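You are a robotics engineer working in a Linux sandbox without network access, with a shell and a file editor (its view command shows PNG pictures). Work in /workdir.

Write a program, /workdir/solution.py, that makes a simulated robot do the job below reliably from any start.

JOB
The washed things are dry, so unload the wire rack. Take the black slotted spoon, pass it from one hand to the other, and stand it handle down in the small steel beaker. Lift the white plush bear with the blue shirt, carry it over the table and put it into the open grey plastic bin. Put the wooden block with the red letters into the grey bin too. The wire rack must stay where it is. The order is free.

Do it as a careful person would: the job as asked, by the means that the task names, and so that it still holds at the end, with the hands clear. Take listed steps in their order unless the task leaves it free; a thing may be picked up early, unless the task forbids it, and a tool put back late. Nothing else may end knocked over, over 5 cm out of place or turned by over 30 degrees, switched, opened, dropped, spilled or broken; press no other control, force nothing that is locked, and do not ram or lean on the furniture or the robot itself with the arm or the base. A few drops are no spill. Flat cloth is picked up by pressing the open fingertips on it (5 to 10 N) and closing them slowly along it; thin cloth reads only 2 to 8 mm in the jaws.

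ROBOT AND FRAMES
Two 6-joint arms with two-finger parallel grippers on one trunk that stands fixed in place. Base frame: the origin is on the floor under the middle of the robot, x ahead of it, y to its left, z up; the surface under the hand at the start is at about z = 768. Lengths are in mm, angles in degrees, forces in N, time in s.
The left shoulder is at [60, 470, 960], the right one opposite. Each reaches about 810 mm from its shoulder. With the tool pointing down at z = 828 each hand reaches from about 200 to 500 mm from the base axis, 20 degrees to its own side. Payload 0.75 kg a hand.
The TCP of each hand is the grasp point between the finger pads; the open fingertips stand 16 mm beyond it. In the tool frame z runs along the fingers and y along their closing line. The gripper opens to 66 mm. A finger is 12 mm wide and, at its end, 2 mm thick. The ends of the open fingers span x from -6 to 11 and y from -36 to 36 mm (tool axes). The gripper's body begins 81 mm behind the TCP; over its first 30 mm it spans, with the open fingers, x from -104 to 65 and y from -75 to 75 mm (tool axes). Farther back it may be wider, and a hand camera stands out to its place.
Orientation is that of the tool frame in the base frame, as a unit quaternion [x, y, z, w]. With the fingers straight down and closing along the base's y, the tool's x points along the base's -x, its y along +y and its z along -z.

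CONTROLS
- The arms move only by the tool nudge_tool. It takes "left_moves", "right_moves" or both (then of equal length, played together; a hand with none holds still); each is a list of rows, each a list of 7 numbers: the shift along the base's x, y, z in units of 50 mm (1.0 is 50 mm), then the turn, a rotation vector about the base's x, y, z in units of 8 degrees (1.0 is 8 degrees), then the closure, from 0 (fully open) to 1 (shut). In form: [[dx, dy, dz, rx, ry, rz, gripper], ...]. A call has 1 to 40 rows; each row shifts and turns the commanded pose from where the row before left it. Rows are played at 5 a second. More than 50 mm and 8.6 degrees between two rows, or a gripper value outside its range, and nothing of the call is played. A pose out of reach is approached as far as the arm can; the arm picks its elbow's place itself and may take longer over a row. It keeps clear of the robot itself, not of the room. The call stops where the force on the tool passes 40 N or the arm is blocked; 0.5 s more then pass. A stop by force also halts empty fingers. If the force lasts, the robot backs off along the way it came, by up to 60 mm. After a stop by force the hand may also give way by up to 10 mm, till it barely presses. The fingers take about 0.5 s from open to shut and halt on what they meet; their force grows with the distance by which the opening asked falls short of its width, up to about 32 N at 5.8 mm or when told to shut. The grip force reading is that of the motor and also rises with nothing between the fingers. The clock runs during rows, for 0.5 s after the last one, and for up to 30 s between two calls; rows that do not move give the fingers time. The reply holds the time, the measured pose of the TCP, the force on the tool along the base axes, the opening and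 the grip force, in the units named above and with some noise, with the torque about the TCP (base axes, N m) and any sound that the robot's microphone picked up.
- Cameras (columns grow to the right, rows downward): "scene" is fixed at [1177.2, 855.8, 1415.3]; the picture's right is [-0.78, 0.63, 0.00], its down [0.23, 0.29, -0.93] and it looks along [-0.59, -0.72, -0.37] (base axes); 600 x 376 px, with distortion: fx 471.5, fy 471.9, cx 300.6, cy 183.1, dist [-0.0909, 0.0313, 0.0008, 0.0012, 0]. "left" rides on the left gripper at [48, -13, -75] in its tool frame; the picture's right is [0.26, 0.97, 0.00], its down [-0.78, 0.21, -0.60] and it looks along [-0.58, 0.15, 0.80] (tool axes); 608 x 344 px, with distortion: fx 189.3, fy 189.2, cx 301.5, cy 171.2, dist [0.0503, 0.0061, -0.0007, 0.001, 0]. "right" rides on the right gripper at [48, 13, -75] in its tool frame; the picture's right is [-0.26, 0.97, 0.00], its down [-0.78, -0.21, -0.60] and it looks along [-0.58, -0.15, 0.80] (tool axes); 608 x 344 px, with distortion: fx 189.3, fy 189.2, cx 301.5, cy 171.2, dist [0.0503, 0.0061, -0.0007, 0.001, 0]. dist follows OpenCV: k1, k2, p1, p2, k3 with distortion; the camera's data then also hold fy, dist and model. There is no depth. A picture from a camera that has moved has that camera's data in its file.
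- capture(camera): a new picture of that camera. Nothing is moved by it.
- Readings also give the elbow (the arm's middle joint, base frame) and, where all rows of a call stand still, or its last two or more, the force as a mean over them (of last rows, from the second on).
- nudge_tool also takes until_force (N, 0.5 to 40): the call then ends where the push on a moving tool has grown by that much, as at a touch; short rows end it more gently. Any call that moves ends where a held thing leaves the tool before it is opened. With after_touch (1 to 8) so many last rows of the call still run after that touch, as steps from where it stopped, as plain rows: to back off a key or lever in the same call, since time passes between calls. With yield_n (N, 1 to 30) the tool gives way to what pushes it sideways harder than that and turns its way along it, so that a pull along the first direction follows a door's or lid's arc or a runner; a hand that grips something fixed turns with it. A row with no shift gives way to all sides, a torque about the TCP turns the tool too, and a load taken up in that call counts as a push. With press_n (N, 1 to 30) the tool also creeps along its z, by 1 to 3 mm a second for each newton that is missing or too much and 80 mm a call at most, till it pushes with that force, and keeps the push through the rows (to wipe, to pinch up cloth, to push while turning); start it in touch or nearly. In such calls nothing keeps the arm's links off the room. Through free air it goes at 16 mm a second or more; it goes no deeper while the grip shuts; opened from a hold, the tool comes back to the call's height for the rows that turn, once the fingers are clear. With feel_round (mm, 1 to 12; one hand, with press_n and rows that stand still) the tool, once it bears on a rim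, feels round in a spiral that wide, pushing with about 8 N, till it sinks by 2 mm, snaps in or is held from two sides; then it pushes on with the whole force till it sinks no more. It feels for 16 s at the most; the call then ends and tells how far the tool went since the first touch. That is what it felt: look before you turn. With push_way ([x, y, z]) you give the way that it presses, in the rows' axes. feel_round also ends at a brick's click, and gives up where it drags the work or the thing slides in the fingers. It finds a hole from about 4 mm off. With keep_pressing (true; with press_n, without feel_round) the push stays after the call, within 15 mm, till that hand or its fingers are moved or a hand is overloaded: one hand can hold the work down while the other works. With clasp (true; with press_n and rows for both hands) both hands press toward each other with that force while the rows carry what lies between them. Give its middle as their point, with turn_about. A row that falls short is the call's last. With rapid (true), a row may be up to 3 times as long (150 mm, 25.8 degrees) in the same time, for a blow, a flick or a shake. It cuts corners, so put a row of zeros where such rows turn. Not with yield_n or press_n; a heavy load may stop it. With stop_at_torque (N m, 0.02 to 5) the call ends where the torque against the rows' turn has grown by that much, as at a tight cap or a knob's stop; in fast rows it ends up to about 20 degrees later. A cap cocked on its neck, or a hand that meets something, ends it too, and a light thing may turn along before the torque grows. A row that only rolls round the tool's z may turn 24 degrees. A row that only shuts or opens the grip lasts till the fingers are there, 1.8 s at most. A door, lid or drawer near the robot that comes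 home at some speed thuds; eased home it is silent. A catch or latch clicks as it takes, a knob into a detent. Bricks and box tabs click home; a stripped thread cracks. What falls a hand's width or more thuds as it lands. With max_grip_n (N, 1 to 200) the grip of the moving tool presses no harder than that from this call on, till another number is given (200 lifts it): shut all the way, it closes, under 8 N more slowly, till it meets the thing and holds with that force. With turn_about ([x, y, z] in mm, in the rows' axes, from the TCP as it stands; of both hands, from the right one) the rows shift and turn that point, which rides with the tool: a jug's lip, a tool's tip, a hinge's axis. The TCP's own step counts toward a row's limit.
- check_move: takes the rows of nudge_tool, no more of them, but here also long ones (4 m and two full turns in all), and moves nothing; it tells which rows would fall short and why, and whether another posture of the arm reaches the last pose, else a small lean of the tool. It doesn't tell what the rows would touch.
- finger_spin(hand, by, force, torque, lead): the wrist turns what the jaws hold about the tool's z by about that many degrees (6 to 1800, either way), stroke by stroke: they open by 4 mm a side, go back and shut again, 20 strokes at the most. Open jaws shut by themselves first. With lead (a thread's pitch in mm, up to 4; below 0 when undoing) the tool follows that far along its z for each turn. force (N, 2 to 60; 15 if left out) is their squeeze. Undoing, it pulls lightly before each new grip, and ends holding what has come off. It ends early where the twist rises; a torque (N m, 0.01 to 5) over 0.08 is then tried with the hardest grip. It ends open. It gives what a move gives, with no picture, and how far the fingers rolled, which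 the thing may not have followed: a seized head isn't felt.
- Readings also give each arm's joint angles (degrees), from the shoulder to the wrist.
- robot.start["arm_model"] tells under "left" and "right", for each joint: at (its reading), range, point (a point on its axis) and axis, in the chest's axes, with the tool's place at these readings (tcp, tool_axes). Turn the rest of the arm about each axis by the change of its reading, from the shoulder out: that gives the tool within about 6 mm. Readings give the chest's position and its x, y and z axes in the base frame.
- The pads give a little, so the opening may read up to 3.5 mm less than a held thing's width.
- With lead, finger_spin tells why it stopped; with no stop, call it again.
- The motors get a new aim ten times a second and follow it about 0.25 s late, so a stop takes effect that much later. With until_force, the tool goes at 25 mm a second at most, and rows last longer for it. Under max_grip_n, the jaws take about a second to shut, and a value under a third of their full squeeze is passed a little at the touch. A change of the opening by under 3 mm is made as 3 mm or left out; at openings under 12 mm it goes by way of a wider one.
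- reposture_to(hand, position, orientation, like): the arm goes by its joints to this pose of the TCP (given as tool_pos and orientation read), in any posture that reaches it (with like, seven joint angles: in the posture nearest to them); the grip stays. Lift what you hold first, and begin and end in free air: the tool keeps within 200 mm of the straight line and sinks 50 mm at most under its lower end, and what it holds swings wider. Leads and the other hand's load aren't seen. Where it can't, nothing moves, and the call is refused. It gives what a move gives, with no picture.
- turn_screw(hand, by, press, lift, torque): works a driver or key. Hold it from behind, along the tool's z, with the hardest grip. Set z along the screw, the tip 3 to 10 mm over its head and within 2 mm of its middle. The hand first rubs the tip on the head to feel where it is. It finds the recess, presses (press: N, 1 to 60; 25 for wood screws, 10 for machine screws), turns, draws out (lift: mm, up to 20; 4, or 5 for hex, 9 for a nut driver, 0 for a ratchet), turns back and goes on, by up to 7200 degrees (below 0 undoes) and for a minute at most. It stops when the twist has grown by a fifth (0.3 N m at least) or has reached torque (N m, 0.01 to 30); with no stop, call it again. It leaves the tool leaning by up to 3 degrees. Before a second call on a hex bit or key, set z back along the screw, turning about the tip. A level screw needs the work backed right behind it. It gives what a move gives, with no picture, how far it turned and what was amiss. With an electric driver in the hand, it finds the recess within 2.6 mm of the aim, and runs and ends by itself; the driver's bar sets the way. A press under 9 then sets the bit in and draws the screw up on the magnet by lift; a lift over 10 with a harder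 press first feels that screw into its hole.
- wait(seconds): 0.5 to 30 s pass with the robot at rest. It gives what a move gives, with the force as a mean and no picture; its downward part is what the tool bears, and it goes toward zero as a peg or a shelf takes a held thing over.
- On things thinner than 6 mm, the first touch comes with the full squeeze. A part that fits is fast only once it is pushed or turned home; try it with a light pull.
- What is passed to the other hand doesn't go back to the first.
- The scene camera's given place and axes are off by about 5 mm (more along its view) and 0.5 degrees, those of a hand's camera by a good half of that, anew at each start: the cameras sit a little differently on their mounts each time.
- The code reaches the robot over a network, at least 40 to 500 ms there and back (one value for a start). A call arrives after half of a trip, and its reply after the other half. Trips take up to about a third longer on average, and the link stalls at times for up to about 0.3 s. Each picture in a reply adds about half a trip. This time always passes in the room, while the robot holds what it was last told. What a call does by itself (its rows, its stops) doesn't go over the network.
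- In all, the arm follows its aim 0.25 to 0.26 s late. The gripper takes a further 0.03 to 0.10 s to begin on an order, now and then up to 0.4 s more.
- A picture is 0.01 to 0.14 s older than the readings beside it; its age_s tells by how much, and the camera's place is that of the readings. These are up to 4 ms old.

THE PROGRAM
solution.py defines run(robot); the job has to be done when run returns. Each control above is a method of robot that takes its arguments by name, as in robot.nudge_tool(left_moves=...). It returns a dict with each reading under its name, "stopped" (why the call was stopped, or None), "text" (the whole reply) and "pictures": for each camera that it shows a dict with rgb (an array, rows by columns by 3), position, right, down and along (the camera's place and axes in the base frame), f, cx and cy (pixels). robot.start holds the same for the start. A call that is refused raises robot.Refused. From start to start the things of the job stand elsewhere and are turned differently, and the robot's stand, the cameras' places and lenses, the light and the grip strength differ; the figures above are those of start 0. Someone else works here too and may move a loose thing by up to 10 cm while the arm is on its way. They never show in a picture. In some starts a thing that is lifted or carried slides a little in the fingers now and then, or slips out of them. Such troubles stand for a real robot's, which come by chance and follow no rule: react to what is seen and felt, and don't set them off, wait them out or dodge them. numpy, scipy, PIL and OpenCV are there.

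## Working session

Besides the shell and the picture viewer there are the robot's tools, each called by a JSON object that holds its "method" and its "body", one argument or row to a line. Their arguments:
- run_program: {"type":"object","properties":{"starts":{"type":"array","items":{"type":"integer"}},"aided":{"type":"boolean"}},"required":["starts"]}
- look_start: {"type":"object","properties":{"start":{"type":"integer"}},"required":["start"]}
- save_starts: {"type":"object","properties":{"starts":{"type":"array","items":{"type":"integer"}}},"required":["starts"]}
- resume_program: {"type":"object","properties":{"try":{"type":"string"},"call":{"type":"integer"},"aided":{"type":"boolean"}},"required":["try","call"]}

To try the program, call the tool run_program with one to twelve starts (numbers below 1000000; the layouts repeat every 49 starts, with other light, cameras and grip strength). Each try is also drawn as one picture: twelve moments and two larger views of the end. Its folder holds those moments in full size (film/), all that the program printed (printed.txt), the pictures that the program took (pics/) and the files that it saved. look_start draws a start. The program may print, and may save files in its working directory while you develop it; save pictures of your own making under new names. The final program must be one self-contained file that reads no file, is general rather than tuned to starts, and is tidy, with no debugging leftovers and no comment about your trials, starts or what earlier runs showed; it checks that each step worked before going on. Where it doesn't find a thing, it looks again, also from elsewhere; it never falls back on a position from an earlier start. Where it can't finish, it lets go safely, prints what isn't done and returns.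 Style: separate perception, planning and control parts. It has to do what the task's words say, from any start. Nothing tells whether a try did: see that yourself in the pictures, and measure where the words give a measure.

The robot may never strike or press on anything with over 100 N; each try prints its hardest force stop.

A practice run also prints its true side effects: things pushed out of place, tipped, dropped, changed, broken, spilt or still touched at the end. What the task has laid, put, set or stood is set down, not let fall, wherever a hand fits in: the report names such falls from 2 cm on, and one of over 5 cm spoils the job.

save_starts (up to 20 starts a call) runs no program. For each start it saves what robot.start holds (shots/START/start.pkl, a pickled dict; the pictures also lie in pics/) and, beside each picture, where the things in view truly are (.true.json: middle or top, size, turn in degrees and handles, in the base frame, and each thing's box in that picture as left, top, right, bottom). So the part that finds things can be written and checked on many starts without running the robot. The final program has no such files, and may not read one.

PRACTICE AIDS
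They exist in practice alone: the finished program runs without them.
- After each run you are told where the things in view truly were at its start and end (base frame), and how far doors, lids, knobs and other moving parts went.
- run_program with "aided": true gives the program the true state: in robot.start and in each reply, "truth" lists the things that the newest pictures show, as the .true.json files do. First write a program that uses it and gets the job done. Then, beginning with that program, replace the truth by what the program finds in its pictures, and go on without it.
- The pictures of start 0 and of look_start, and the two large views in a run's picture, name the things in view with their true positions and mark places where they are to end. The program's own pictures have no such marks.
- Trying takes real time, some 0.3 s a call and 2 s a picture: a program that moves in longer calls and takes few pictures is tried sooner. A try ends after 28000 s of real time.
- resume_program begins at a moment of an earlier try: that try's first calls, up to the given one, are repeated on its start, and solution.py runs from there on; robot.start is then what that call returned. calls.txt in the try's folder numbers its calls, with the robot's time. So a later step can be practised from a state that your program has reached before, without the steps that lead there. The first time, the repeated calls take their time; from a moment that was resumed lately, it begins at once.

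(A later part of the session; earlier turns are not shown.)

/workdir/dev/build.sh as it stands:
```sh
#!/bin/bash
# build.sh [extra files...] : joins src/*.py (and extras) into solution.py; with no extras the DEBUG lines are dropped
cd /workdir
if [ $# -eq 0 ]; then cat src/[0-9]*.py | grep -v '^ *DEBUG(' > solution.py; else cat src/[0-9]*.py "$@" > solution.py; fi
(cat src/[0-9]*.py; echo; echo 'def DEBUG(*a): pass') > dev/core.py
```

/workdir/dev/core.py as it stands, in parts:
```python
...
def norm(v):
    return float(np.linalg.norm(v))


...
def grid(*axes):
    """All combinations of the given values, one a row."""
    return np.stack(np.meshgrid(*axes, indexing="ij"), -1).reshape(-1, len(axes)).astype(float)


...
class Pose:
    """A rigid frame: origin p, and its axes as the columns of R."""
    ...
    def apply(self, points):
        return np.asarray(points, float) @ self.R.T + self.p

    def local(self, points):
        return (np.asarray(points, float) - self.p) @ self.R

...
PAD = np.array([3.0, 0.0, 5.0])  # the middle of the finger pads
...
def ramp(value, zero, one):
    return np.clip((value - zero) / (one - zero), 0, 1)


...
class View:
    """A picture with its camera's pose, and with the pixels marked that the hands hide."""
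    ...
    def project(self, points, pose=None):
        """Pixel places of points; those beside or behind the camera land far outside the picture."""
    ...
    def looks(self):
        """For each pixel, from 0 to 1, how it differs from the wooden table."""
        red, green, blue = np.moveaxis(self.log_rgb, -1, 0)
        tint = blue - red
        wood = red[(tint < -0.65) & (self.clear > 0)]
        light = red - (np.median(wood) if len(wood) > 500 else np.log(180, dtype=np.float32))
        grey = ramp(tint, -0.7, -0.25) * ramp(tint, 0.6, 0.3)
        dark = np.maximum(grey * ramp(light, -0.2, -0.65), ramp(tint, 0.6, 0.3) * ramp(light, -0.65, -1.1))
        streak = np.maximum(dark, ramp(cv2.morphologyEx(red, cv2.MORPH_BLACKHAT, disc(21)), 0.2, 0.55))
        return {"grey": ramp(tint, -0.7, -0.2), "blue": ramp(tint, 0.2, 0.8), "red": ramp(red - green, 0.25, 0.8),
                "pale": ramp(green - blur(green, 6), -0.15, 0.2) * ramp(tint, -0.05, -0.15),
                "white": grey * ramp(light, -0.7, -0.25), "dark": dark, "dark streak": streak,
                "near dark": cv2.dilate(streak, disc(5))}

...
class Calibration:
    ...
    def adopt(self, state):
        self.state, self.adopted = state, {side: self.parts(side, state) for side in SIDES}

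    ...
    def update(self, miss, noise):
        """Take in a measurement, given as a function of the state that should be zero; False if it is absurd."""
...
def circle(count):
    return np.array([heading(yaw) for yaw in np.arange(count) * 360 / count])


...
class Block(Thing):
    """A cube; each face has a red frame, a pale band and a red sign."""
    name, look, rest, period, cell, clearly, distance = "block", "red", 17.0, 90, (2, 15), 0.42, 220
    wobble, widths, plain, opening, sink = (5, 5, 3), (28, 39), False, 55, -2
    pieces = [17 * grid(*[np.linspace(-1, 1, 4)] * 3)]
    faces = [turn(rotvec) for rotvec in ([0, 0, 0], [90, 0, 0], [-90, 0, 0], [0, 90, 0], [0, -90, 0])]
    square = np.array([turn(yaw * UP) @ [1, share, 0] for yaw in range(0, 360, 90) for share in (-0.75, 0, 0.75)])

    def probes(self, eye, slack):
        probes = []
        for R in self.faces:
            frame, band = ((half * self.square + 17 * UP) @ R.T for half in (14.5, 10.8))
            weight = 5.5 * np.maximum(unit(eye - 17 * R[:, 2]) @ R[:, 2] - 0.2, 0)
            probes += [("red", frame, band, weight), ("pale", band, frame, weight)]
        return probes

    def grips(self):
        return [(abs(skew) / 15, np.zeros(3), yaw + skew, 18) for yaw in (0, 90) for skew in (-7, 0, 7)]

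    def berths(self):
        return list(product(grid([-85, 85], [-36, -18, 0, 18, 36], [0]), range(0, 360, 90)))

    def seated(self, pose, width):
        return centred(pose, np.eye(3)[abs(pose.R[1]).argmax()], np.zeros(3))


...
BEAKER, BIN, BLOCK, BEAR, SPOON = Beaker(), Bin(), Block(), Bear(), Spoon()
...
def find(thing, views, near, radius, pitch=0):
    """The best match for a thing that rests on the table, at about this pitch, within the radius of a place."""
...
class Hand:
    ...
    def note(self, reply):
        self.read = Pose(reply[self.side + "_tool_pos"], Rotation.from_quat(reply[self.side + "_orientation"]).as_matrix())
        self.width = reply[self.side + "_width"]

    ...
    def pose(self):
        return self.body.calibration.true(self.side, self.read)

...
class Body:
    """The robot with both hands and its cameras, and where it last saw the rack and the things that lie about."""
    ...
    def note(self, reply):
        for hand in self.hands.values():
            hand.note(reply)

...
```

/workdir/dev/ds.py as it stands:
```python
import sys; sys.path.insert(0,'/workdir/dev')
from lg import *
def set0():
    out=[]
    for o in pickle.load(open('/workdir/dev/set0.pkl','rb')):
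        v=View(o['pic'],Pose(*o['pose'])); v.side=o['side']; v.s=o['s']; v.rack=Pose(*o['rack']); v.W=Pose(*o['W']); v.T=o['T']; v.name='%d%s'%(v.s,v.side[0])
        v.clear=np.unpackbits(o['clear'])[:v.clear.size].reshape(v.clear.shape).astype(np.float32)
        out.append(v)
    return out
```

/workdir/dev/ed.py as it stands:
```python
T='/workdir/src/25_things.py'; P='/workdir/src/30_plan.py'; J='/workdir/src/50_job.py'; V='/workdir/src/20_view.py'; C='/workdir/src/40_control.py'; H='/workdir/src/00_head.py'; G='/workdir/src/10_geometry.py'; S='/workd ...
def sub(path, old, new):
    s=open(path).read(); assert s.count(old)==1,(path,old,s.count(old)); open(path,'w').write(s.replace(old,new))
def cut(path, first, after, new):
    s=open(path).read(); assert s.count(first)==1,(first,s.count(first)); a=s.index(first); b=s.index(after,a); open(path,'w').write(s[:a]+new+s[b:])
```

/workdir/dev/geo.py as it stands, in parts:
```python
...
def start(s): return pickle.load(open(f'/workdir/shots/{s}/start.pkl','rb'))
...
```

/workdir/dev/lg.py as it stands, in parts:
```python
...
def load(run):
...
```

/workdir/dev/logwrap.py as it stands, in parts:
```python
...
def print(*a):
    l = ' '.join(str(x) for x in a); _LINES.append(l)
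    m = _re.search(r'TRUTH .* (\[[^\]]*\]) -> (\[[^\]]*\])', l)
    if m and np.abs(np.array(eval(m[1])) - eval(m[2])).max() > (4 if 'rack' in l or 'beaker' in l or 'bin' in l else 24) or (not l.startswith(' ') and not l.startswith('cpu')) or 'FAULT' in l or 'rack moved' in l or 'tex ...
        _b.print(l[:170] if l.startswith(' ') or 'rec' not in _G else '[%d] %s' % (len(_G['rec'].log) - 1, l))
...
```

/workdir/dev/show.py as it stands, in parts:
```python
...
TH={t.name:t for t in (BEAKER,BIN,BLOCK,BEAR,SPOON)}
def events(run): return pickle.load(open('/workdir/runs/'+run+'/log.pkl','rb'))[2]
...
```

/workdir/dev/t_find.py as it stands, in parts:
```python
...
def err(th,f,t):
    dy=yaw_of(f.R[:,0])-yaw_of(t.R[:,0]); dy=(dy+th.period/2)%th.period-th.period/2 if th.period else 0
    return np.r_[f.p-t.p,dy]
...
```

View /workdir/view/a.png

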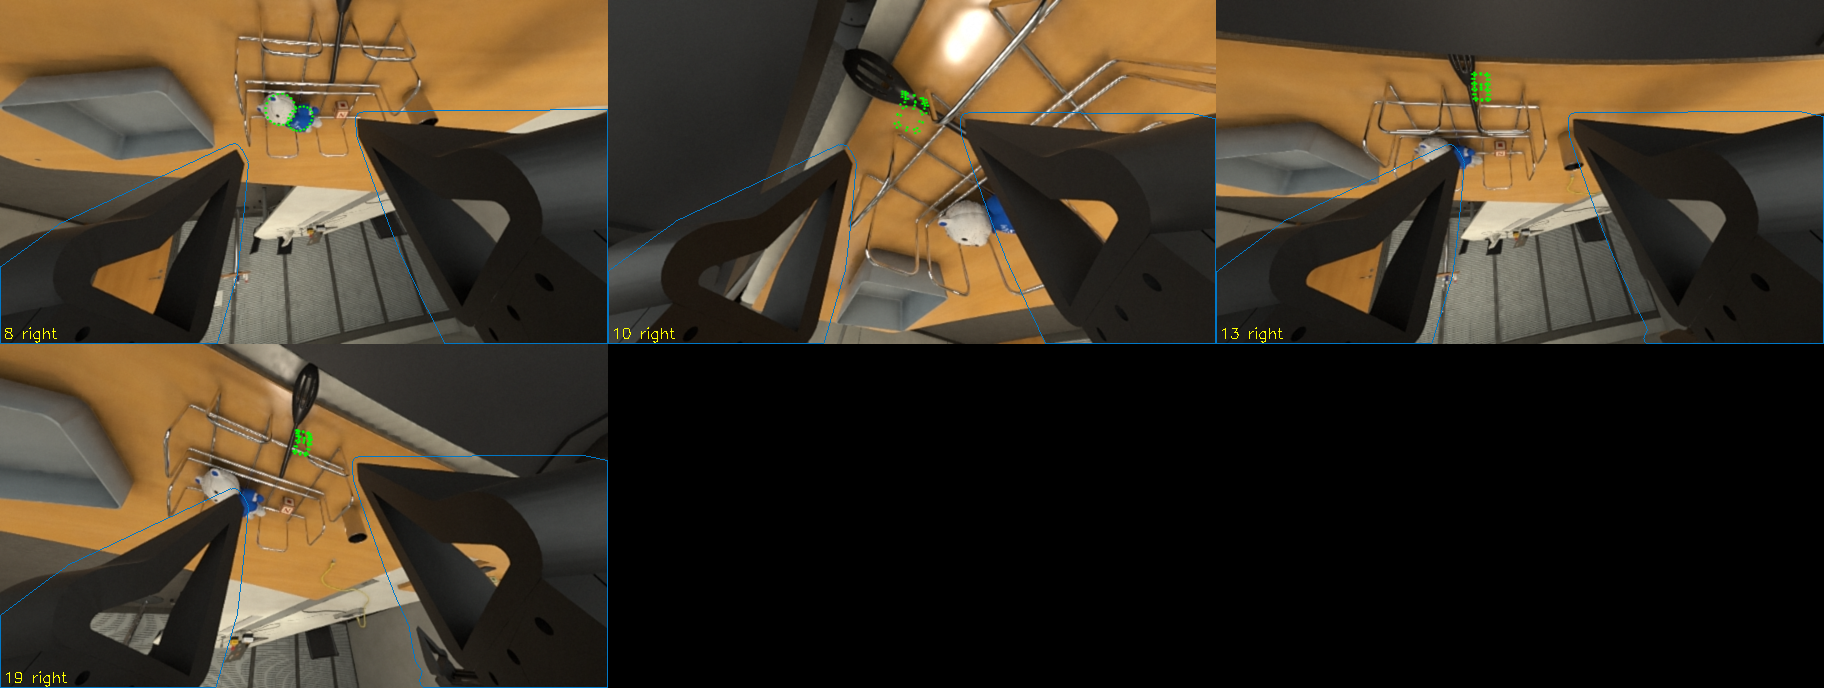

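```bash
cd /workdir && cat dev/t_find.py | head -60; cat > dev/t_far.py <<'EOF'
# wide search for a thing in the first views of runs
import sys; sys.path.insert(0,'/workdir/dev')
from show import *
import core, pickle, os
def gather(th):
    out=[]
    for run in sorted(glob.glob('/workdir/runs/0*')):
        run=run.split('/')[-1]
        if int(run[:3])<14: continue
        try: log,V=load(run); E=events(run)
        except Exception as e: continue
        es=[e for e in E if e['thing']==th.name and e['what']=='hint' and e['true'] is not None]
        if not es: continue
        e=es[0]; vs=[v for v in V if v.n<=e['n']][-5:]
        rack=pickle.load(open('/workdir/runs/'+run+'/log.pkl','rb'))[1][e['view']]['rack']
        out.append((run,vs,Pose(*e['true']),Pose(*rack)))
    return out
if __name__=='__main__':
    th=TH[sys.argv[1]]; C=gather(th); ok=0
    for run,vs,t,rack in C:
        f=find(th,vs,rack.p,220); e=err(th,f.pose,t); good=norm(e[:2])<15; ok+=good
        if not good or f.contrast<0.3: print(run,'c %.2f'%f.contrast,e)
    print(ok,len(C))
EOF
python dev/t_far.py block
```

```text
import sys; sys.path.insert(0,'/workdir/dev')
from ds import *
def true_pose(th,T,W):
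    n={'beaker':'steel beaker','bin':'grey toy bin','block':'letter block','spoon':'slotted spoon','bear':'plush toy'}[th.name]
    if n not in T: return None
    t=T[n]; c=np.array(t['centre'])
    if th is BEAR:
        k=np.array(t['corners']); ax=unit(flat(k[:2].mean(0)-k[2:].mean(0))); return W@Pose(c+ax*5,turn([0,0,yaw_of(ax)]))
    if th is SPOON: return W@Pose(c+4*heading(t['yaw']+90),turn([0,0,t['yaw']-90]))
    if th is not BLOCK: c[2]=TABLE+th.rest
    return W@Pose(c,turn([0,0,t['yaw']]))
def draw(im,v,th,pose,col=(0,255,0)):
    eye=pose.local(v.pose.p)[None,None]
    for look,i,o,w in th.probes(eye,np.full((1,1,1),1.5)):
        if np.max(w)<=0: continue
        for u in v.project(pose.apply(((i+o)/2 if th is not BLOCK else i).reshape(-1,3))): cv2.circle(im,(int(u[0]*16),int(u[1]*16)),10,col,-1,16,4)
def err(th,f,t):
    dy=yaw_of(f.R[:,0])-yaw_of(t.R[:,0]); dy=(dy+th.period/2)%th.period-th.period/2 if th.period else 0
    return np.r_[f.p-t.p,dy]
if __name__=='__main__':
    S=set0(); th={t.name:t for t in (BEAKER,BIN,BLOCK,BEAR,SPOON)}[sys.argv[1]]; sides=sys.argv[2]; rad=float(sys.argv[3]); rng=np.random.default_rng(1); ims=[]; E=[]; t0=time.time()
    for v in S:
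        if v.side[0] not in sides: continue
        t=true_pose(th,v.T,v.W)
        if t is None: continue
        shown=Search(th,[(v,t)]).contrast(np.zeros((1,6)),1.5)[1][0][0]
        f=find(th,[v],t.p+rng.uniform(-.5,.5,3)*rad,rad); e=err(th,f.pose,t); ok=norm(e[:2])<25 and abs(e[3])<20
        E.append([shown,f.sure,ok,f.contrast,*e])
        if (f.sure and not ok) or (shown>.6 and not f.sure):
            print(v.name,'%.2f %.2f %.2f'%(shown,f.shown,f.contrast),f.sure,e)
            im=cv2.cvtColor(v.rgb,4).copy(); draw(im,v,th,f.pose); draw(im,v,th,t,(255,0,255)); cv2.putText(im,v.name,(3,338),0,.5,(0,255,255)); ims.append(im)
    E=np.array(E); g=(E[:,1]>0)&(E[:,2]>0); np.set_printoptions(precision=2)
    print(th.name,len(E),'visible',(E[:,0]>.6).sum(),'good',g.sum(),'false',((E[:,1]>0)&(E[:,2]==0)).sum(),'contrast',np.percentile(E[g,3],[5,50,95]),'wrong',np.percentile(E[E[:,2]==0,3],[50,90,100]) if (E[:,2]==0).any() else '','err',E[g,4:].mean(0),E[g,4:].std(0),'time %.2f'%((time.time()-t0)/len(E)))
    if ims: montage(ims[:9],3,'/workdir/view/a.png')
014_start3 c 0.15 [-34.6 -10.   -0.5  11.1]
015_start11 c 0.06 [-35.   61.6  -2.1  -6.6]
015_start12 c 0.24 [ 0.5  2.  -2.5 -0.6]
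015_start6 c 0.12 [-31.6  64.7   1.3   9.8]
015_start8 c 0.22 [-9.6  2.  -3.1  1.6]
016_start16 c 0.28 [ 1.7 -0.7 -2.5 -1.5]
016_start19 c 0.25 [ 1.1  1.9 -0.1  3.5]
017_start21 c 0.27 [ 1.2  1.8 -1.3  2.4]
017_start28 c 0.20 [ -0.7   1.   -1.2 -28.8]
017_start30 c 0.29 [ 1.2  1.1 -2.3  0. ]
018_start34 c 0.28 [ 1.3  1.3 -3.1  3.2]
018_start37 c 0.15 [-168.8   66.1    2.1    6.3]
019_start37 c 0.17 [-169.3   55.3   -0.4    6.8]
019_start39 c 0.10 [-183.9   -2.     0.6   -1.8]
020_start1001 c 0.27 [ 1.3  1.1 -2.2  1.4]
020_start1006 c 0.08 [-214.9  -34.1    1.2   -0.9]
020_start43 c 0.16 [-9.5  0.6 -1.7 20.5]
020_start46 c 0.19 [ 0.8  0.4 -2.4  0.5]
020_start47 c 0.16 [-198.7  -49.3    1.2   33.6]
44 52
```

```bash
cd /workdir && cat > /tmp/p.py <<'EOF'
import sys; sys.path.insert(0,'/workdir/dev')
from t_far import *
C=gather(BLOCK); ims=[]
for run,vs,t,rack in C:
    if run not in ('014_start3','015_start11','018_start37','020_start1006','020_start47','019_start39'): continue
    row=[]
    for v in (vs[0],vs[-2],vs[-1]):
        r,g,b=np.moveaxis(v.log_rgb,-1,0)
        pink=(r-g)-0.6*np.maximum(g-b,0)
        u=v.project(t.p).round().astype(int); u=np.clip(u,[70,50],[v.rgb.shape[1]-70,v.rgb.shape[0]-50])
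        crop=lambda im: cv2.resize(im[u[1]-50:u[1]+50,u[0]-70:u[0]+70],None,fx=2,fy=2,interpolation=cv2.INTER_NEAREST)
        row+= [crop(cv2.cvtColor(v.rgb,4)), crop(cv2.cvtColor((ramp(pink,-0.1,0.5)*255).astype(np.uint8),8))]
    ims.append(np.hstack(row))
cv2.imwrite('view/a.png',np.vstack(ims))
EOF
python /tmp/p.py
```

```text
(no output)
```

View /workdir/view/a.png

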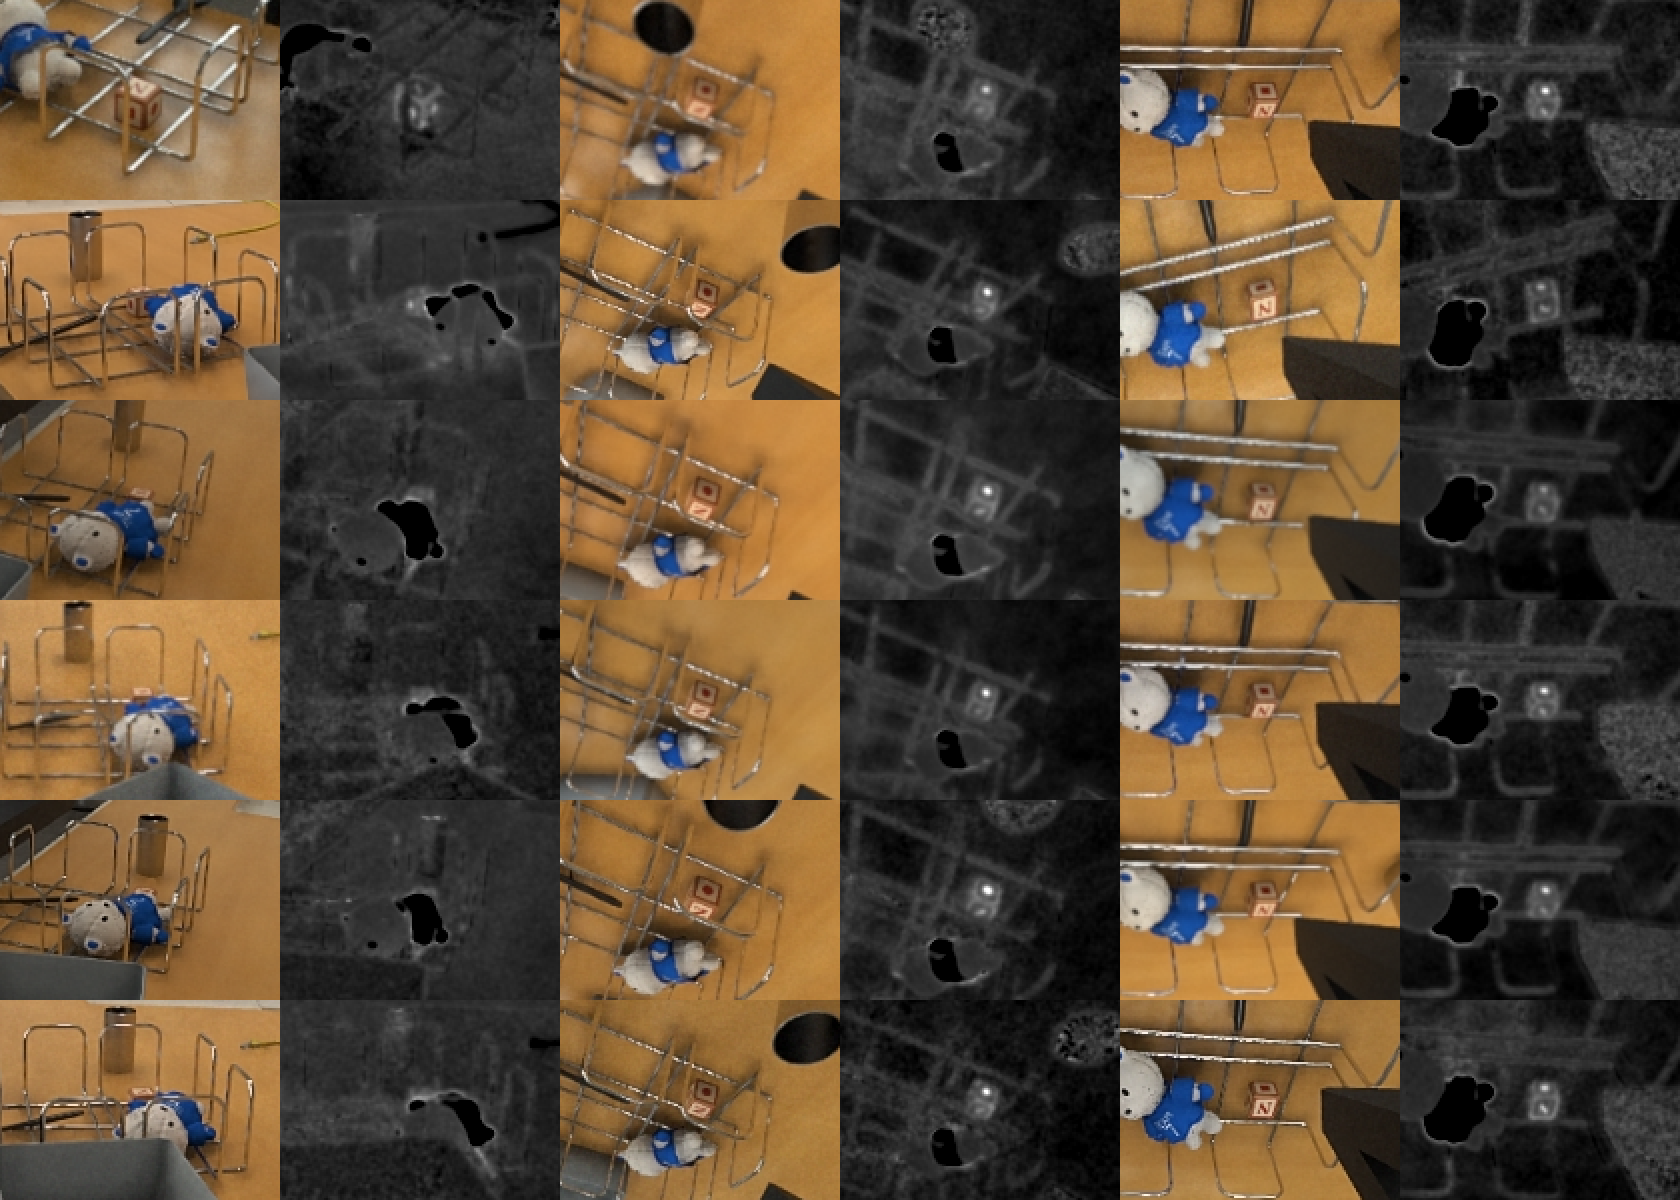

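```bash
cd /workdir && python - <<'EOF'
import sys; sys.path.insert(0,'dev')
from ed import *
sub(V,'''        return {"grey": ramp(tint, -0.7, -0.2), "blue": ramp(tint, 0.2, 0.8), "red": ramp(red - green, 0.25, 0.8),
''','''        return {"grey": ramp(tint, -0.7, -0.2), "blue": ramp(tint, 0.2, 0.8), "red": ramp(red - green, 0.25, 0.8),
                "pink": ramp(red - green - 0.6 * np.maximum(green - blue, 0), 0.06, 0.3),
''')
sub(T,'''"block", "red", 17.0''','''"block", "pink", 17.0''')
EOF
dev/build.sh dev/logwrap.py; python dev/t_far.py block; time python dev/t_blk.py block
```

```text
014_start3 c 0.26 [ 1.9  0.4 -2.8 -0.3]
015_start11 c 0.30 [ 2.6  1.9 -1.8  3.7]
015_start12 c 0.24 [ 0.5  2.  -2.5 -0.6]
015_start6 c 0.22 [ 1.2  0.3 -2.8 -0.4]
016_start16 c 0.28 [ 1.7 -0.7 -2.5 -1.5]
016_start19 c 0.25 [ 1.1  1.9 -0.1  3.5]
017_start21 c 0.26 [ 1.1  1.6 -1.4  1.9]
017_start28 c 0.25 [ 0.2  0.1 -0.9 -1.4]
017_start30 c 0.29 [ 1.1  1.1 -2.4  0.4]
018_start34 c 0.28 [ 1.3  1.3 -3.1  3.2]
018_start37 c 0.23 [ 3.1  2.7 -2.   6.6]
019_start37 c 0.23 [ 2.5  2.6 -1.9  5.7]
019_start39 c 0.25 [ 1.6  1.3 -1.9  3.3]
020_start1001 c 0.27 [ 1.3  1.1 -2.2  1.4]
020_start46 c 0.20 [ 0.8  0.5 -2.5  0.3]
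52 52
Still running in the background as job /tmp/bash_jobs.1000/10839087fbd0 (pid 7235).
```

```bash
cd /workdir && kill -- -$(cat /tmp/bash_jobs.1000/10839087fbd0/pid); cat /tmp/bash_jobs.1000/10839087fbd0/stdout | tail -8; grep -A60 "FAULT drop" runs/019_start37/debug.txt | cut -c1-170 | head -50; python dev/show.py 019_start41 89 91 93 96 100 019_start37 $(grep -A60 "FAULT drop" runs/019_start37/debug.txt | grep -E "spot spoon|confirm" | head -5 | sed -E 's/^ *\[([0-9]+).*/\1/' | tail -4)
```

```text
017_start30 c 0.29 [ 1.1  1.1 -2.4  0.4]
018_start34 c 0.28 [ 1.3  1.3 -3.1  3.2]
018_start37 c 0.23 [ 3.1  2.7 -2.   6.6]
019_start37 c 0.23 [ 2.5  2.6 -1.9  5.7]
019_start39 c 0.25 [ 1.6  1.3 -1.9  3.3]
020_start1001 c 0.27 [ 1.3  1.1 -2.2  1.4]
020_start46 c 0.20 [ 0.8  0.5 -2.5  0.3]
52 52
    FAULT drop spoon right [433.3 -40.4 931.6]
    [96] text: heard: thud
Trouble: the spoon has slipped out of the right hand
  [100 244s] spot spoon c 0.72 s 0.87 v 0.94 sure [485.8 -41.5 779. ] err [ 5.2  7.6 -3.   0.3]
  [100 244s] second 0.0
  [102 251s] spot spoon c 0.69 s 0.84 v 0.89 sure [483.  -47.3 777.3] err [ 2.4  2.  -4.4  1. ]
  [102 251s] second 0.59462935
  [104 266s] spot spoon c 0.69 s 1.02 v 1.00 sure [482.7 -48.1 777.3] err [ 2.   1.2 -4.3  0.9]
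  [104 266s] second 0.6907037
  [104 266s] take the spoon right cost 2.3 gap 8 [ 40  32  58   7  60 -25] z [ -2  17 -98]
  [106 289s] confirm spoon c 0.59 s 1.02 v 1.00 fits [482.1 -49.9 777.4] err [ 1.4 -0.6 -4.2  0.4]
  [109 293s] confirm spoon c 0.63 s 1.02 v 1.00 sure [482.3 -49.8 777.6] err [ 1.6 -0.5 -4.   0.5]
  [110 297s] eased right [-0.1 -0.1 -0.1 -0.4 -1.  -0.1] F [2.3 2.3 5.6]
Trouble: the right hand has missed the spoon
  [116 310s] spot spoon c 0.71 s 1.02 v 1.00 sure [482.  -48.4 781.6] err [ 0.8 -0.4 -2.7  1.9]
  [116 310s] second 0.0
  [118 318s] spot spoon c 0.67 s 1.02 v 1.00 sure [482.8 -45.4 783. ] err [ 1.7  2.5 -1.5  1.7]
  [118 318s] second 0.56931
  [120 332s] spot spoon c 0.67 s 1.02 v 1.00 sure [482.8 -46.  781.6] err [ 1.8  1.9 -2.8  3.1]
  [120 332s] second 0.65689796
  [120 332s] spot beaker c 0.96 s 1.00 v 1.00 sure [384.5 207.8 868. ] err [-3.3 -1.   0.   0. ]
  [120 332s] take the spoon right cost 2.6 gap 8 [ 40  33  59   6  59 -21] z [ -1  17 -98]
  [122 358s] confirm spoon c 0.58 s 1.02 v 1.00 fits [482.7 -47.7 782.9] err [ 1.8  0.2 -1.5  1.7]
  [126 363s] confirm spoon c 0.67 s 1.02 v 1.00 sure [483.4 -46.7 783.8] err [ 2.4  1.1 -0.7  2.4]
  [128 368s] eased right [ 0.1 -0.4  0.1  1.5  0.3  0.9] F [-4.6 -4.1  4.9]
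Trouble: the right hand has missed the spoon
  [134 381s] spot spoon c 0.73 s 0.93 v 0.94 sure [480.9 -47.2 783.3] err [-0.3  0.9 -1.   2.8]
  [134 381s] second 0.0
  [136 388s] spot spoon c 0.69 s 1.02 v 1.00 sure [481.5 -45.4 783.9] err [ 0.4  2.5 -0.7  1.8]
  [136 388s] second 0.6868097
  [138 402s] spot spoon c 0.60 s 1.04 v 1.00 fits [483.2 -46.6 777.6] err [ 1.9  1.4 -7.3  1.2]
  [138 402s] second 0.59693813
  [138 402s] take the spoon right cost 2.3 gap 8 [ 40  33  60   6  58 -19] z [ -1  17 -98]
  [141 429s] confirm spoon c 0.53 s 1.04 v 1.00 fits [481.8 -49.6 777.5] err [ 0.5 -1.7 -7.3  1.6]
  [144 433s] confirm spoon c 0.56 s 1.02 v 1.00 fits [482.9 -47.8 779. ] err [ 1.6  0.1 -5.8  1.4]
  [147 440s] eased right [-0.   0.2  0.1 -0.   0.3 -1.6] F [-9.4 -8.2  1.7]
    [148] TRUTH slotted spoon [494.0, -54.0, 783.0] -> [491.0, -51.0, 783.0] 149.0 85
    [149] TRUTH slotted spoon [491.0, -51.0, 783.0] -> [491.0, -51.0, 780.0] 150.0 88
Trouble: the right hand has missed the spoon
  [153 453s] spot spoon c 0.67 s 0.96 v 0.94 sure [473.6 -49.9 784.3] err [-4.8 -4.8  2.7  0.7]
  [153 453s] second 0.0
  [155 459s] spot spoon c 0.63 s 1.04 v 1.00 sure [473.6 -49.1 784.3] err [-5.1 -3.9  2.6  1.2]
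  [155 459s] second 0.6305213
  [157 473s] spot spoon c 0.77 s 1.02 v 1.00 sure [475.8 -48.4 781.7] err [-2.8 -3.1  0.1  1.1]
  [157 473s] second 0.616516
  [157 473s] spot beaker c 0.95 s 0.69 v 0.96 sure [382.8 208.7 868. ] err [-5.  -0.1  0.   0. ]
  [157 473s] take the spoon right cost 2.2 gap 9 [ 39  32  58  10  61 -28] z [ -7  20 -98]
  [159 497s] confirm spoon c 0.63 s 1.02 v 1.00 sure [475.7 -52.9 783.2] err [-2.8 -7.7  1.7 -0.1]
  [162 502s] confirm spoon c 0.69 s 1.04 v 1.00 sure [476.  -52.9 783.2] err [-2.6 -7.8  1.6 -0. ]
  [165 508s] eased right [ 0.2 -0.   0.3  0.7  0.7 -0.1] F [-7.5 -5.9  3.2]
```

View /workdir/view/a.png

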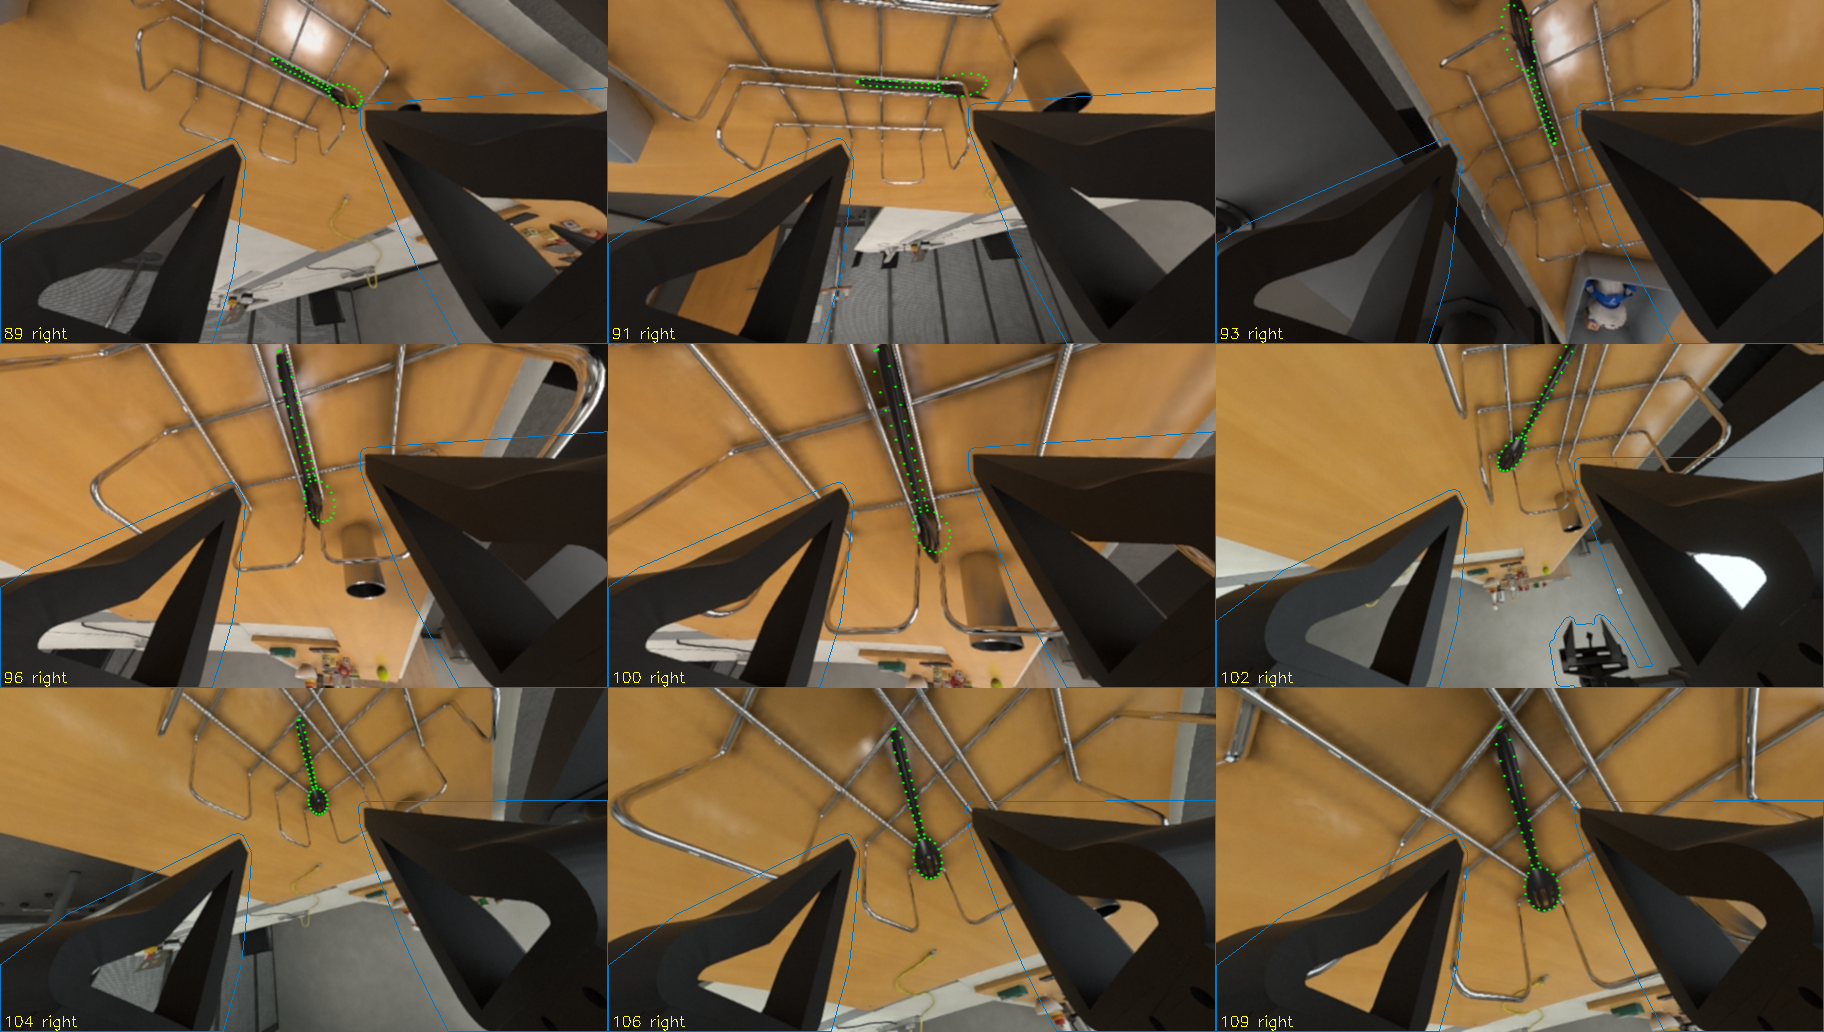

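```bash
cd /workdir && cat > /tmp/p.py <<'EOF'
import sys,pickle; sys.path.insert(0,'/workdir/dev')
from core import *
np.set_printoptions(precision=1,suppress=True,linewidth=200)
def state(run,n):
    log,V,E,S=pickle.load(open('/workdir/runs/%s/log.pkl'%run,'rb'))
    class R: pass
    r=R(); r.start=log[0][2]; b=Body(r); s=S[n]; P=lambda p: None if p is None else Pose(*p); TH={t.name:t for t in (BEAKER,BIN,BLOCK,BEAR,SPOON)}
    b.note([e[2] for e in log[:n+1] if 'left_width' in e[2]][-1]); b.calibration.adopt(s['state']); b.rack=P(s['rack']); b.places.update({TH[k]:P(p) for k,p in s['places'].items()})
    return b,log
if __name__=='__main__':
  for run,ns,side in (('019_start37',(110,111,128,147),'right'),):
    for n in ns:
        b,log=state(run,n); h=b.hands[side]; sp=b.places[SPOON]
        print(n,'pad in spoon',sp.local(h.pose.apply(PAD)),'tip z',h.pose.apply([3,0,16])[2],'spoon',sp.p,sp.R[:,0]*100,'w',h.width, 'handle z', sp.apply(sp.local(h.pose.apply(PAD))*[1,0,0])[2])
        t=[t for t in log[n][2].get('truth',[]) if 'spoon' in t['name']]
        if t: print('   ',{k:v for k,v in t[0].items() if k in('centre','tilt','yaw')})
EOF
cp /tmp/p.py dev/st.py; python /tmp/p.py; grep -A70 "FAULT drop spoon left" runs/019_start38/debug.txt | cut -c1-170 | head -40
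```

```text
110 pad in spoon [-58.1  -0.5  19.6] tip z 780.7465390266443 spoon [482.3 -49.8 777.6] [49.4 86.4  9.4] w 65.5 handle z 772.0902911332819
    {'centre': [493.0, -55.0, 780.0], 'yaw': 150.0, 'tilt': 88}
111 pad in spoon [-58.7   1.5  17.9] tip z 779.1011070288379 spoon [482.3 -49.8 777.6] [49.4 86.4  9.4] w 0.0 handle z 772.0392945887112
    {'centre': [495.0, -54.0, 782.0], 'yaw': 149.0, 'tilt': 85}
128 pad in spoon [-56.   -6.2  13.2] tip z 781.395314623199 spoon [483.4 -46.7 783.8] [55.4 82.6 10.4] w 65.5 handle z 777.9359063618132
    {'centre': [494.0, -54.0, 783.0], 'yaw': 144.0, 'tilt': 85}
147 pad in spoon [-58.1  -1.1  13.2] tip z 779.0404315179198 spoon [482.9 -47.8 779. ] [57.1 82.   4. ] w 66.0 handle z 776.642024852192
    {'centre': [494.0, -54.0, 783.0], 'yaw': 144.0, 'tilt': 85}
    FAULT drop spoon left [ 428.1   92.5 1026.6]
    [119] text: heard: thud
Trouble: the spoon has slipped out of the left hand
  [124 276s] spot spoon c 0.72 s 1.02 v 1.00 sure [379.4  51.3 780.1] err [  1.    5.8   5.1 179.8]
  [124 276s] second 0.0
  [126 287s] spot spoon c 0.88 s 1.02 v 1.00 sure [379.9  47.9 775.9] err [   1.4    2.5    1.  -179.5]
  [126 287s] second 0.64304346
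  [128 307s] spot spoon c 0.90 s 1.02 v 1.00 sure [379.2  48.1 775.6] err [   0.8    2.6    0.8 -179.3]
  [128 307s] second 0.86277187
  [128 307s] spot beaker c 0.97 s 1.00 v 1.00 sure [430.3 143.4 868. ] err [-0.1  2.7  0.   0. ]
  [130 335s] spot spoon c 0.89 s 1.02 v 1.00 sure [378.8  48.1 779. ] err [   0.4    2.6    4.2 -179.6]
  [130 335s] second 0.0
  [132 345s] spot spoon c 0.82 s 1.02 v 1.00 sure [378.1  48.5 775.4] err [  -0.3    2.9    0.6 -179.4]
  [132 345s] second 0.6622483
  [134 366s] spot spoon c 0.78 s 1.04 v 1.00 sure [378.6  47.9 773.9] err [   0.2    2.4   -1.  -179.5]
  [134 366s] second 0.7786198
  [134 366s] spot beaker c 0.92 s 0.73 v 0.95 sure [430.3 141.8 868. ] err [-0.1  1.1  0.   0. ]
  [134 366s] take the spoon left cost 5.3 gap 8 [ -78   35   86   74   58 -136] z [ 83  -2 -55]
  [137 398s] confirm spoon c 0.77 s 1.04 v 1.00 sure [379.6  48.  774.4] err [   1.1    2.6   -0.4 -178.9]
  [141 402s] confirm spoon c 0.52 s 0.56 v 1.00 fits [381.2  48.5 773.9] err [   2.8    3.1   -0.9 -179.7]
  [144 405s] eased left [ -0.4  -0.   -0.4 -76.2   1.3  46.6] F [-1.2  8.9  5.8]
Trouble: something keeps the left hand from the spoon
  [148 415s] spot spoon c 0.91 s 1.02 v 1.00 sure [379.9  48.5 779.2] err [   1.5    3.     4.2 -179.3]
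  [148 415s] second 0.0
  [150 423s] spot spoon c 0.87 s 1.02 v 1.00 sure [378.7  48.7 775.7] err [   0.3    3.2    0.9 -179.1]
  [150 423s] second 0.677889
  [152 438s] spot spoon c 0.86 s 1.02 v 1.00 sure [378.4  48.8 776. ] err [   0.     3.2    1.3 -179.1]
  [152 438s] second 0.7848446
  [152 438s] spot bin c 0.59 s 1.00 v 1.00 sure [ 533.3 -514.   843. ] err [-0.6 -2.8  0.  -0.2]
  [152 438s] spot beaker c 0.71 s 1.00 v 1.00 sure [430.1 143.5 868. ] err [-0.3  2.8  0.   0. ]
  [152 438s] spot bear c 0.42 s 1.00 v 1.00 fits [ 541.7 -501.2  804. ] err [ 3.  -3.1  3.  -0.5]
  [152 438s] spot block c 0.08 s 0.97 v 1.00 NO [ 429.4 -649.9  785. ] err [-109.6  -42.7   -4.     2. ]
  [154 463s] spot spoon c 0.79 s 1.02 v 1.00 sure [385.3  50.9 778.3] err [  6.5   4.8   2.8 175.3]
  [154 463s] second 0.0
  [156 473s] spot spoon c 0.82 s 0.94 v 0.97 sure [379.   47.6 774.8] err [   0.6    2.2   -0.  -179.8]
  [156 473s] second 0.74000067
  [158 498s] spot spoon c 0.84 s 1.04 v 1.00 sure [378.2  47.7 775.9] err [  -0.2    2.2    1.1 -179.4]
  [158 498s] second 0.818232
  [158 498s] take the spoon left cost 5.2 gap 8 [ -78   35   86   74   58 -135] z [ 83  -2 -55]
  [160 528s] confirm spoon c 0.82 s 1.04 v 1.00 sure [376.5  48.5 775.8] err [  -1.9    3.1    1.  -179.1]
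```

```bash
cd /workdir && python - <<'EOF'
import pickle,numpy as np
log=pickle.load(open('runs/019_start38/log.pkl','rb'))[0]
for n in range(135,146):
    name,kw,r=log[n]
    if name!='nudge_tool': print(n,name); continue
    k=[k for k in kw if 'moves' in k][0]
    print(n,k,len(kw[k]),(np.array(kw[k]).sum(0)[:3]*50).round(),r['left_tool_pos'],r['left_elbow'],r['left_joint angles'],r['stopped'])
print(log[143][2]['text'][:1500])
EOF
```

```text
135 left_moves 40 [-202.   -3.  -82.] [160.1, 46.1, 923.0] [36.0, 287.0, 1204.1] [97.6, 25.9, 0.0, 96.2, -52.2, 79.1, 107.2] None
136 left_moves 4 [-15.   1. -26.] [144.4, 45.3, 910.2] [24.1, 285.1, 1200.8] [100.9, 26.7, 0.0, 99.9, -56.9, 77.1, 129.7] None
137 capture
138 left_moves 8 [125.  -5. -86.] [240.7, 41.8, 841.4] [67.9, 249.8, 1172.1] [87.9, 34.9, 0.0, 101.7, -66.5, 64.1, 133.7] None
139 left_moves 5 [ 28.  -1. -17.] [240.6, 41.8, 840.9] [67.9, 248.9, 1172.0] [87.9, 35.0, 0.0, 101.7, -66.5, 64.0, 133.7] None
140 left_moves 5 [ 29.  -1. -16.] [240.7, 41.7, 840.9] [67.9, 248.9, 1172.0] [87.9, 35.0, 0.0, 101.7, -66.5, 64.0, 133.7] None
141 capture
142 left_moves 10 [ 76.  -3. -46.] [240.7, 41.6, 840.9] [67.9, 248.9, 1172.0] [87.9, 35.0, 0.0, 101.6, -66.5, 64.0, 133.7] None
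143 left_moves 10 [ 76.  -3. -46.] [240.7, 41.5, 840.8] [67.9, 248.9, 1172.0] [87.9, 35.0, 0.0, 101.6, -66.5, 64.0, 133.7] None
144 left_moves 10 [ 76.  -3. -46.] [240.7, 41.5, 840.8] [67.9, 249.1, 1171.0] [87.9, 35.0, 0.0, 101.6, -66.5, 64.0, 133.7] None
145 left_moves 11 [-1.  1. 91.] [240.7, 45.0, 913.6] [67.1, 285.0, 1204.1] [87.7, 25.9, 0.0, 100.0, -61.1, 69.4, 120.4] None
t: 404.3
left_tool_pos: [240.7, 41.5, 840.8]
left_orientation: [-0.022, 0.884, -0.017, 0.467]
left_wrist_force: [-0.2, 8.7, 5.2]
left_torque: [-0.11, 0.26, -0.15]
left_width: 65.8
left_grip_force: 0.0
left_joint angles: [87.9, 35.0, 0.0, 101.6, -66.5, 64.0, 133.7]
left_elbow: [67.9, 248.9, 1172.0]
left hand out of reach, approached as far as the arm can: row 1 (row 1: the arm would meet the robot's body; short by 10.0 mm and 0.0 degrees)
right_tool_pos: [402.1, -523.1, 1097.9]
right_orientation: [-0.638, 0.7, 0.204, 0.248]
right_wrist_force: [-0.1, 0.1, 1.0]
right_torque: [-0.04, 0.02, -0.03]
right_width: 66.0
right_grip_force: 0.0
right_joint angles: [-28.1, 1.6, 0.0, 88.7, 35.7, 101.6, -109.2]
right_elbow: [119.9, -502.0, 1258.0]
left joints allow a turn about the tool's z of: [0.0, -10.0]
chest position: [-0.1, -0.0, 960.0]
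chest axes: [[1.0, 0.0, 0.0], [0.0, 1.0, 0.0], [0.0, 0.0, 1.0]]
```

```bash
cd /workdir && ls runs/019_start38/film | head -20; python - <<'EOF'
import pickle,numpy as np,cv2
log=pickle.load(open('runs/019_start38/log.pkl','rb'))[0]
print(log[0][2]['arm_model']['left'])
ims=[cv2.cvtColor(np.asarray(pickle.load(open('shots/%d/start.pkl'%s,'rb'))['pictures']['scene']['rgb']),4) for s in (0,1,2,4,5,7)]
ims=[cv2.resize(i,(600,376)) for i in ims]
cv2.imwrite('view/a.png',np.vstack([np.hstack(ims[:3]),np.hstack(ims[3:])]))
EOF
```

```text
00_0s.png
01_24s.png
02_49s.png
03_71s.png
04_98s.png
05_130s.png
06_159s.png
07_218s.png
08_274s.png
09_397s.png
10_528s.png
11_658s.png
{'at': [56.82, 46.3, 0.0, 23.64, 0.13, 110.95, 56.64], 'range': [[-175.0, 175.0], [-104.0, 70.0], [0.0, 0.0], [2.0, 178.0], [-175.0, 175.0], [-105.0, 126.0], [-175.0, 175.0]], 'point': [[60.0, 470.0, -48.1], [60.0, 470.0, 0.0], [60.0, 470.0, 0.0], [201.2, 254.0, 164.2], [304.0, 96.8, 232.8], [355.4, 18.2, 267.1], [354.4, 19.4, 162.4]], 'axis': [[0.0, 0.0, -1.0], [0.8369, 0.5473, 0.0], [0.0, 0.0, 0.0], [0.8369, 0.5473, 0.0], [-0.5141, 0.7861, -0.3431], [0.8373, 0.5467, -0.0021], [0.0102, -0.0118, 0.9999]], 'slides': [False, False, False, False, False, False, False], 'tcp': [353.5, 20.6, 67.4], 'tool_axes': [[-1.0, 0.003, 0.0094], [0.0032, 0.9999, 0.0118], [-0.0094, 0.0118, -0.9999]]}
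```

View /workdir/view/a.png

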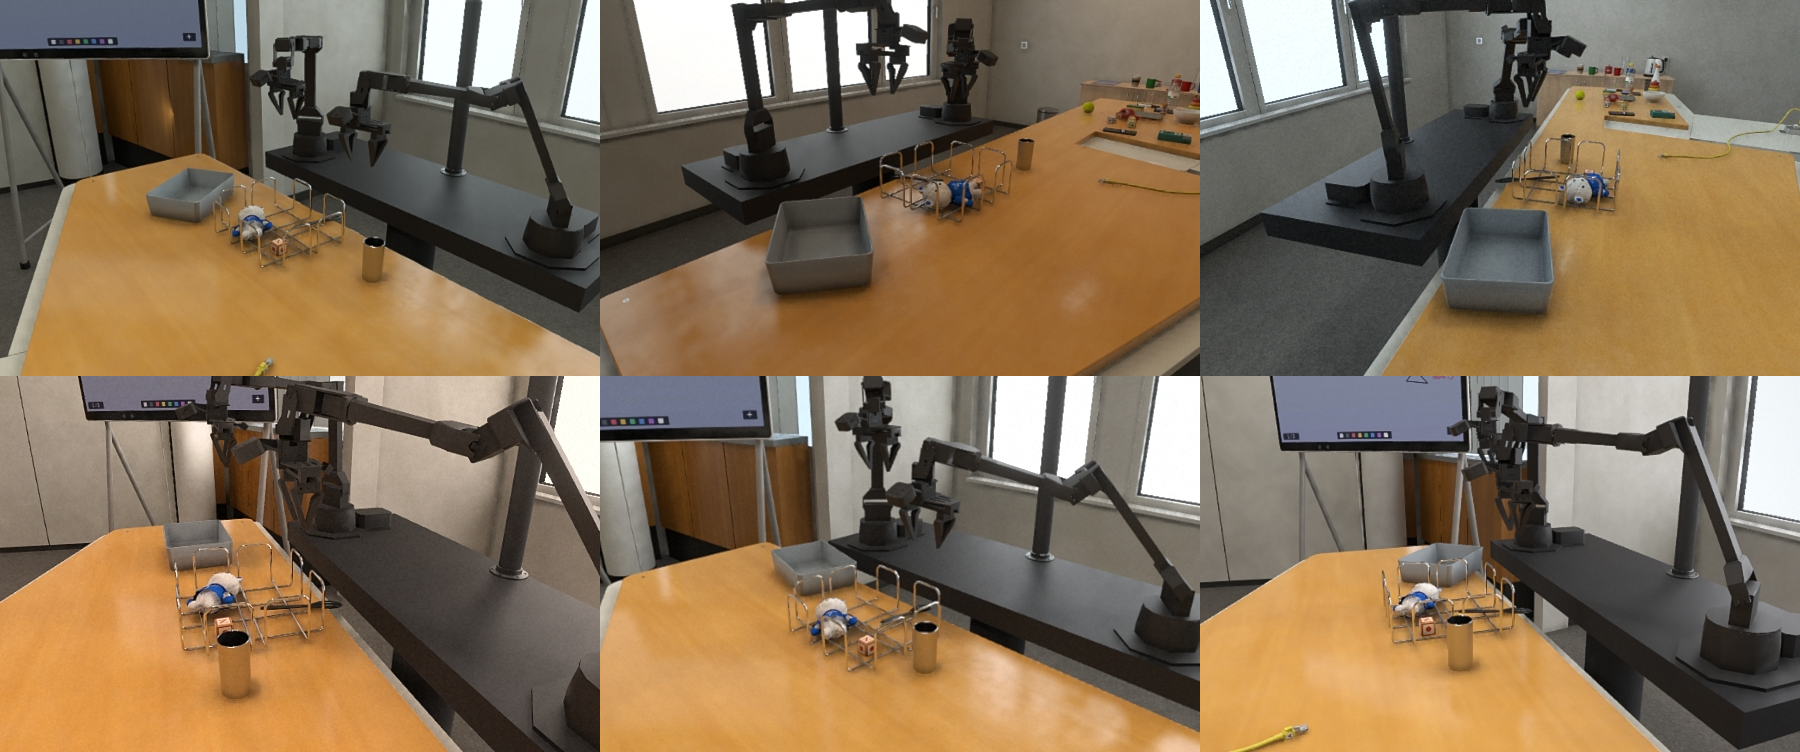

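```bash
cd /workdir && cat > /tmp/p.py <<'EOF'
import sys,pickle; sys.path.insert(0,'/workdir/dev')
from core import *
ims=[]
for s in (0,1,2,4,5,7):
    v=View(pickle.load(open('shots/%d/start.pkl'%s,'rb'))['pictures']['scene']); im=cv2.cvtColor(v.rgb,4).copy()
    im=np.clip(im.astype(int)*2,0,255).astype(np.uint8)
    for z,c in ((833,(0,255,0)),):
        P=np.r_[grid([175],np.arange(-600,601,20),[z]),grid([-100],np.arange(-600,601,20),[z]),grid(np.arange(-100,176,25),[-600,600],[z]),grid([-60],[0],np.arange(833,1300,20))]
        for u in v.project(P): cv2.circle(im,(int(u[0]),int(u[1])),1,c,-1)
    ims.append(cv2.resize(im,(600,376)))
cv2.imwrite('view/a.png',np.vstack([np.hstack(ims[:3]),np.hstack(ims[3:])]))
EOF
python /tmp/p.py
```

```text
(no output)
```

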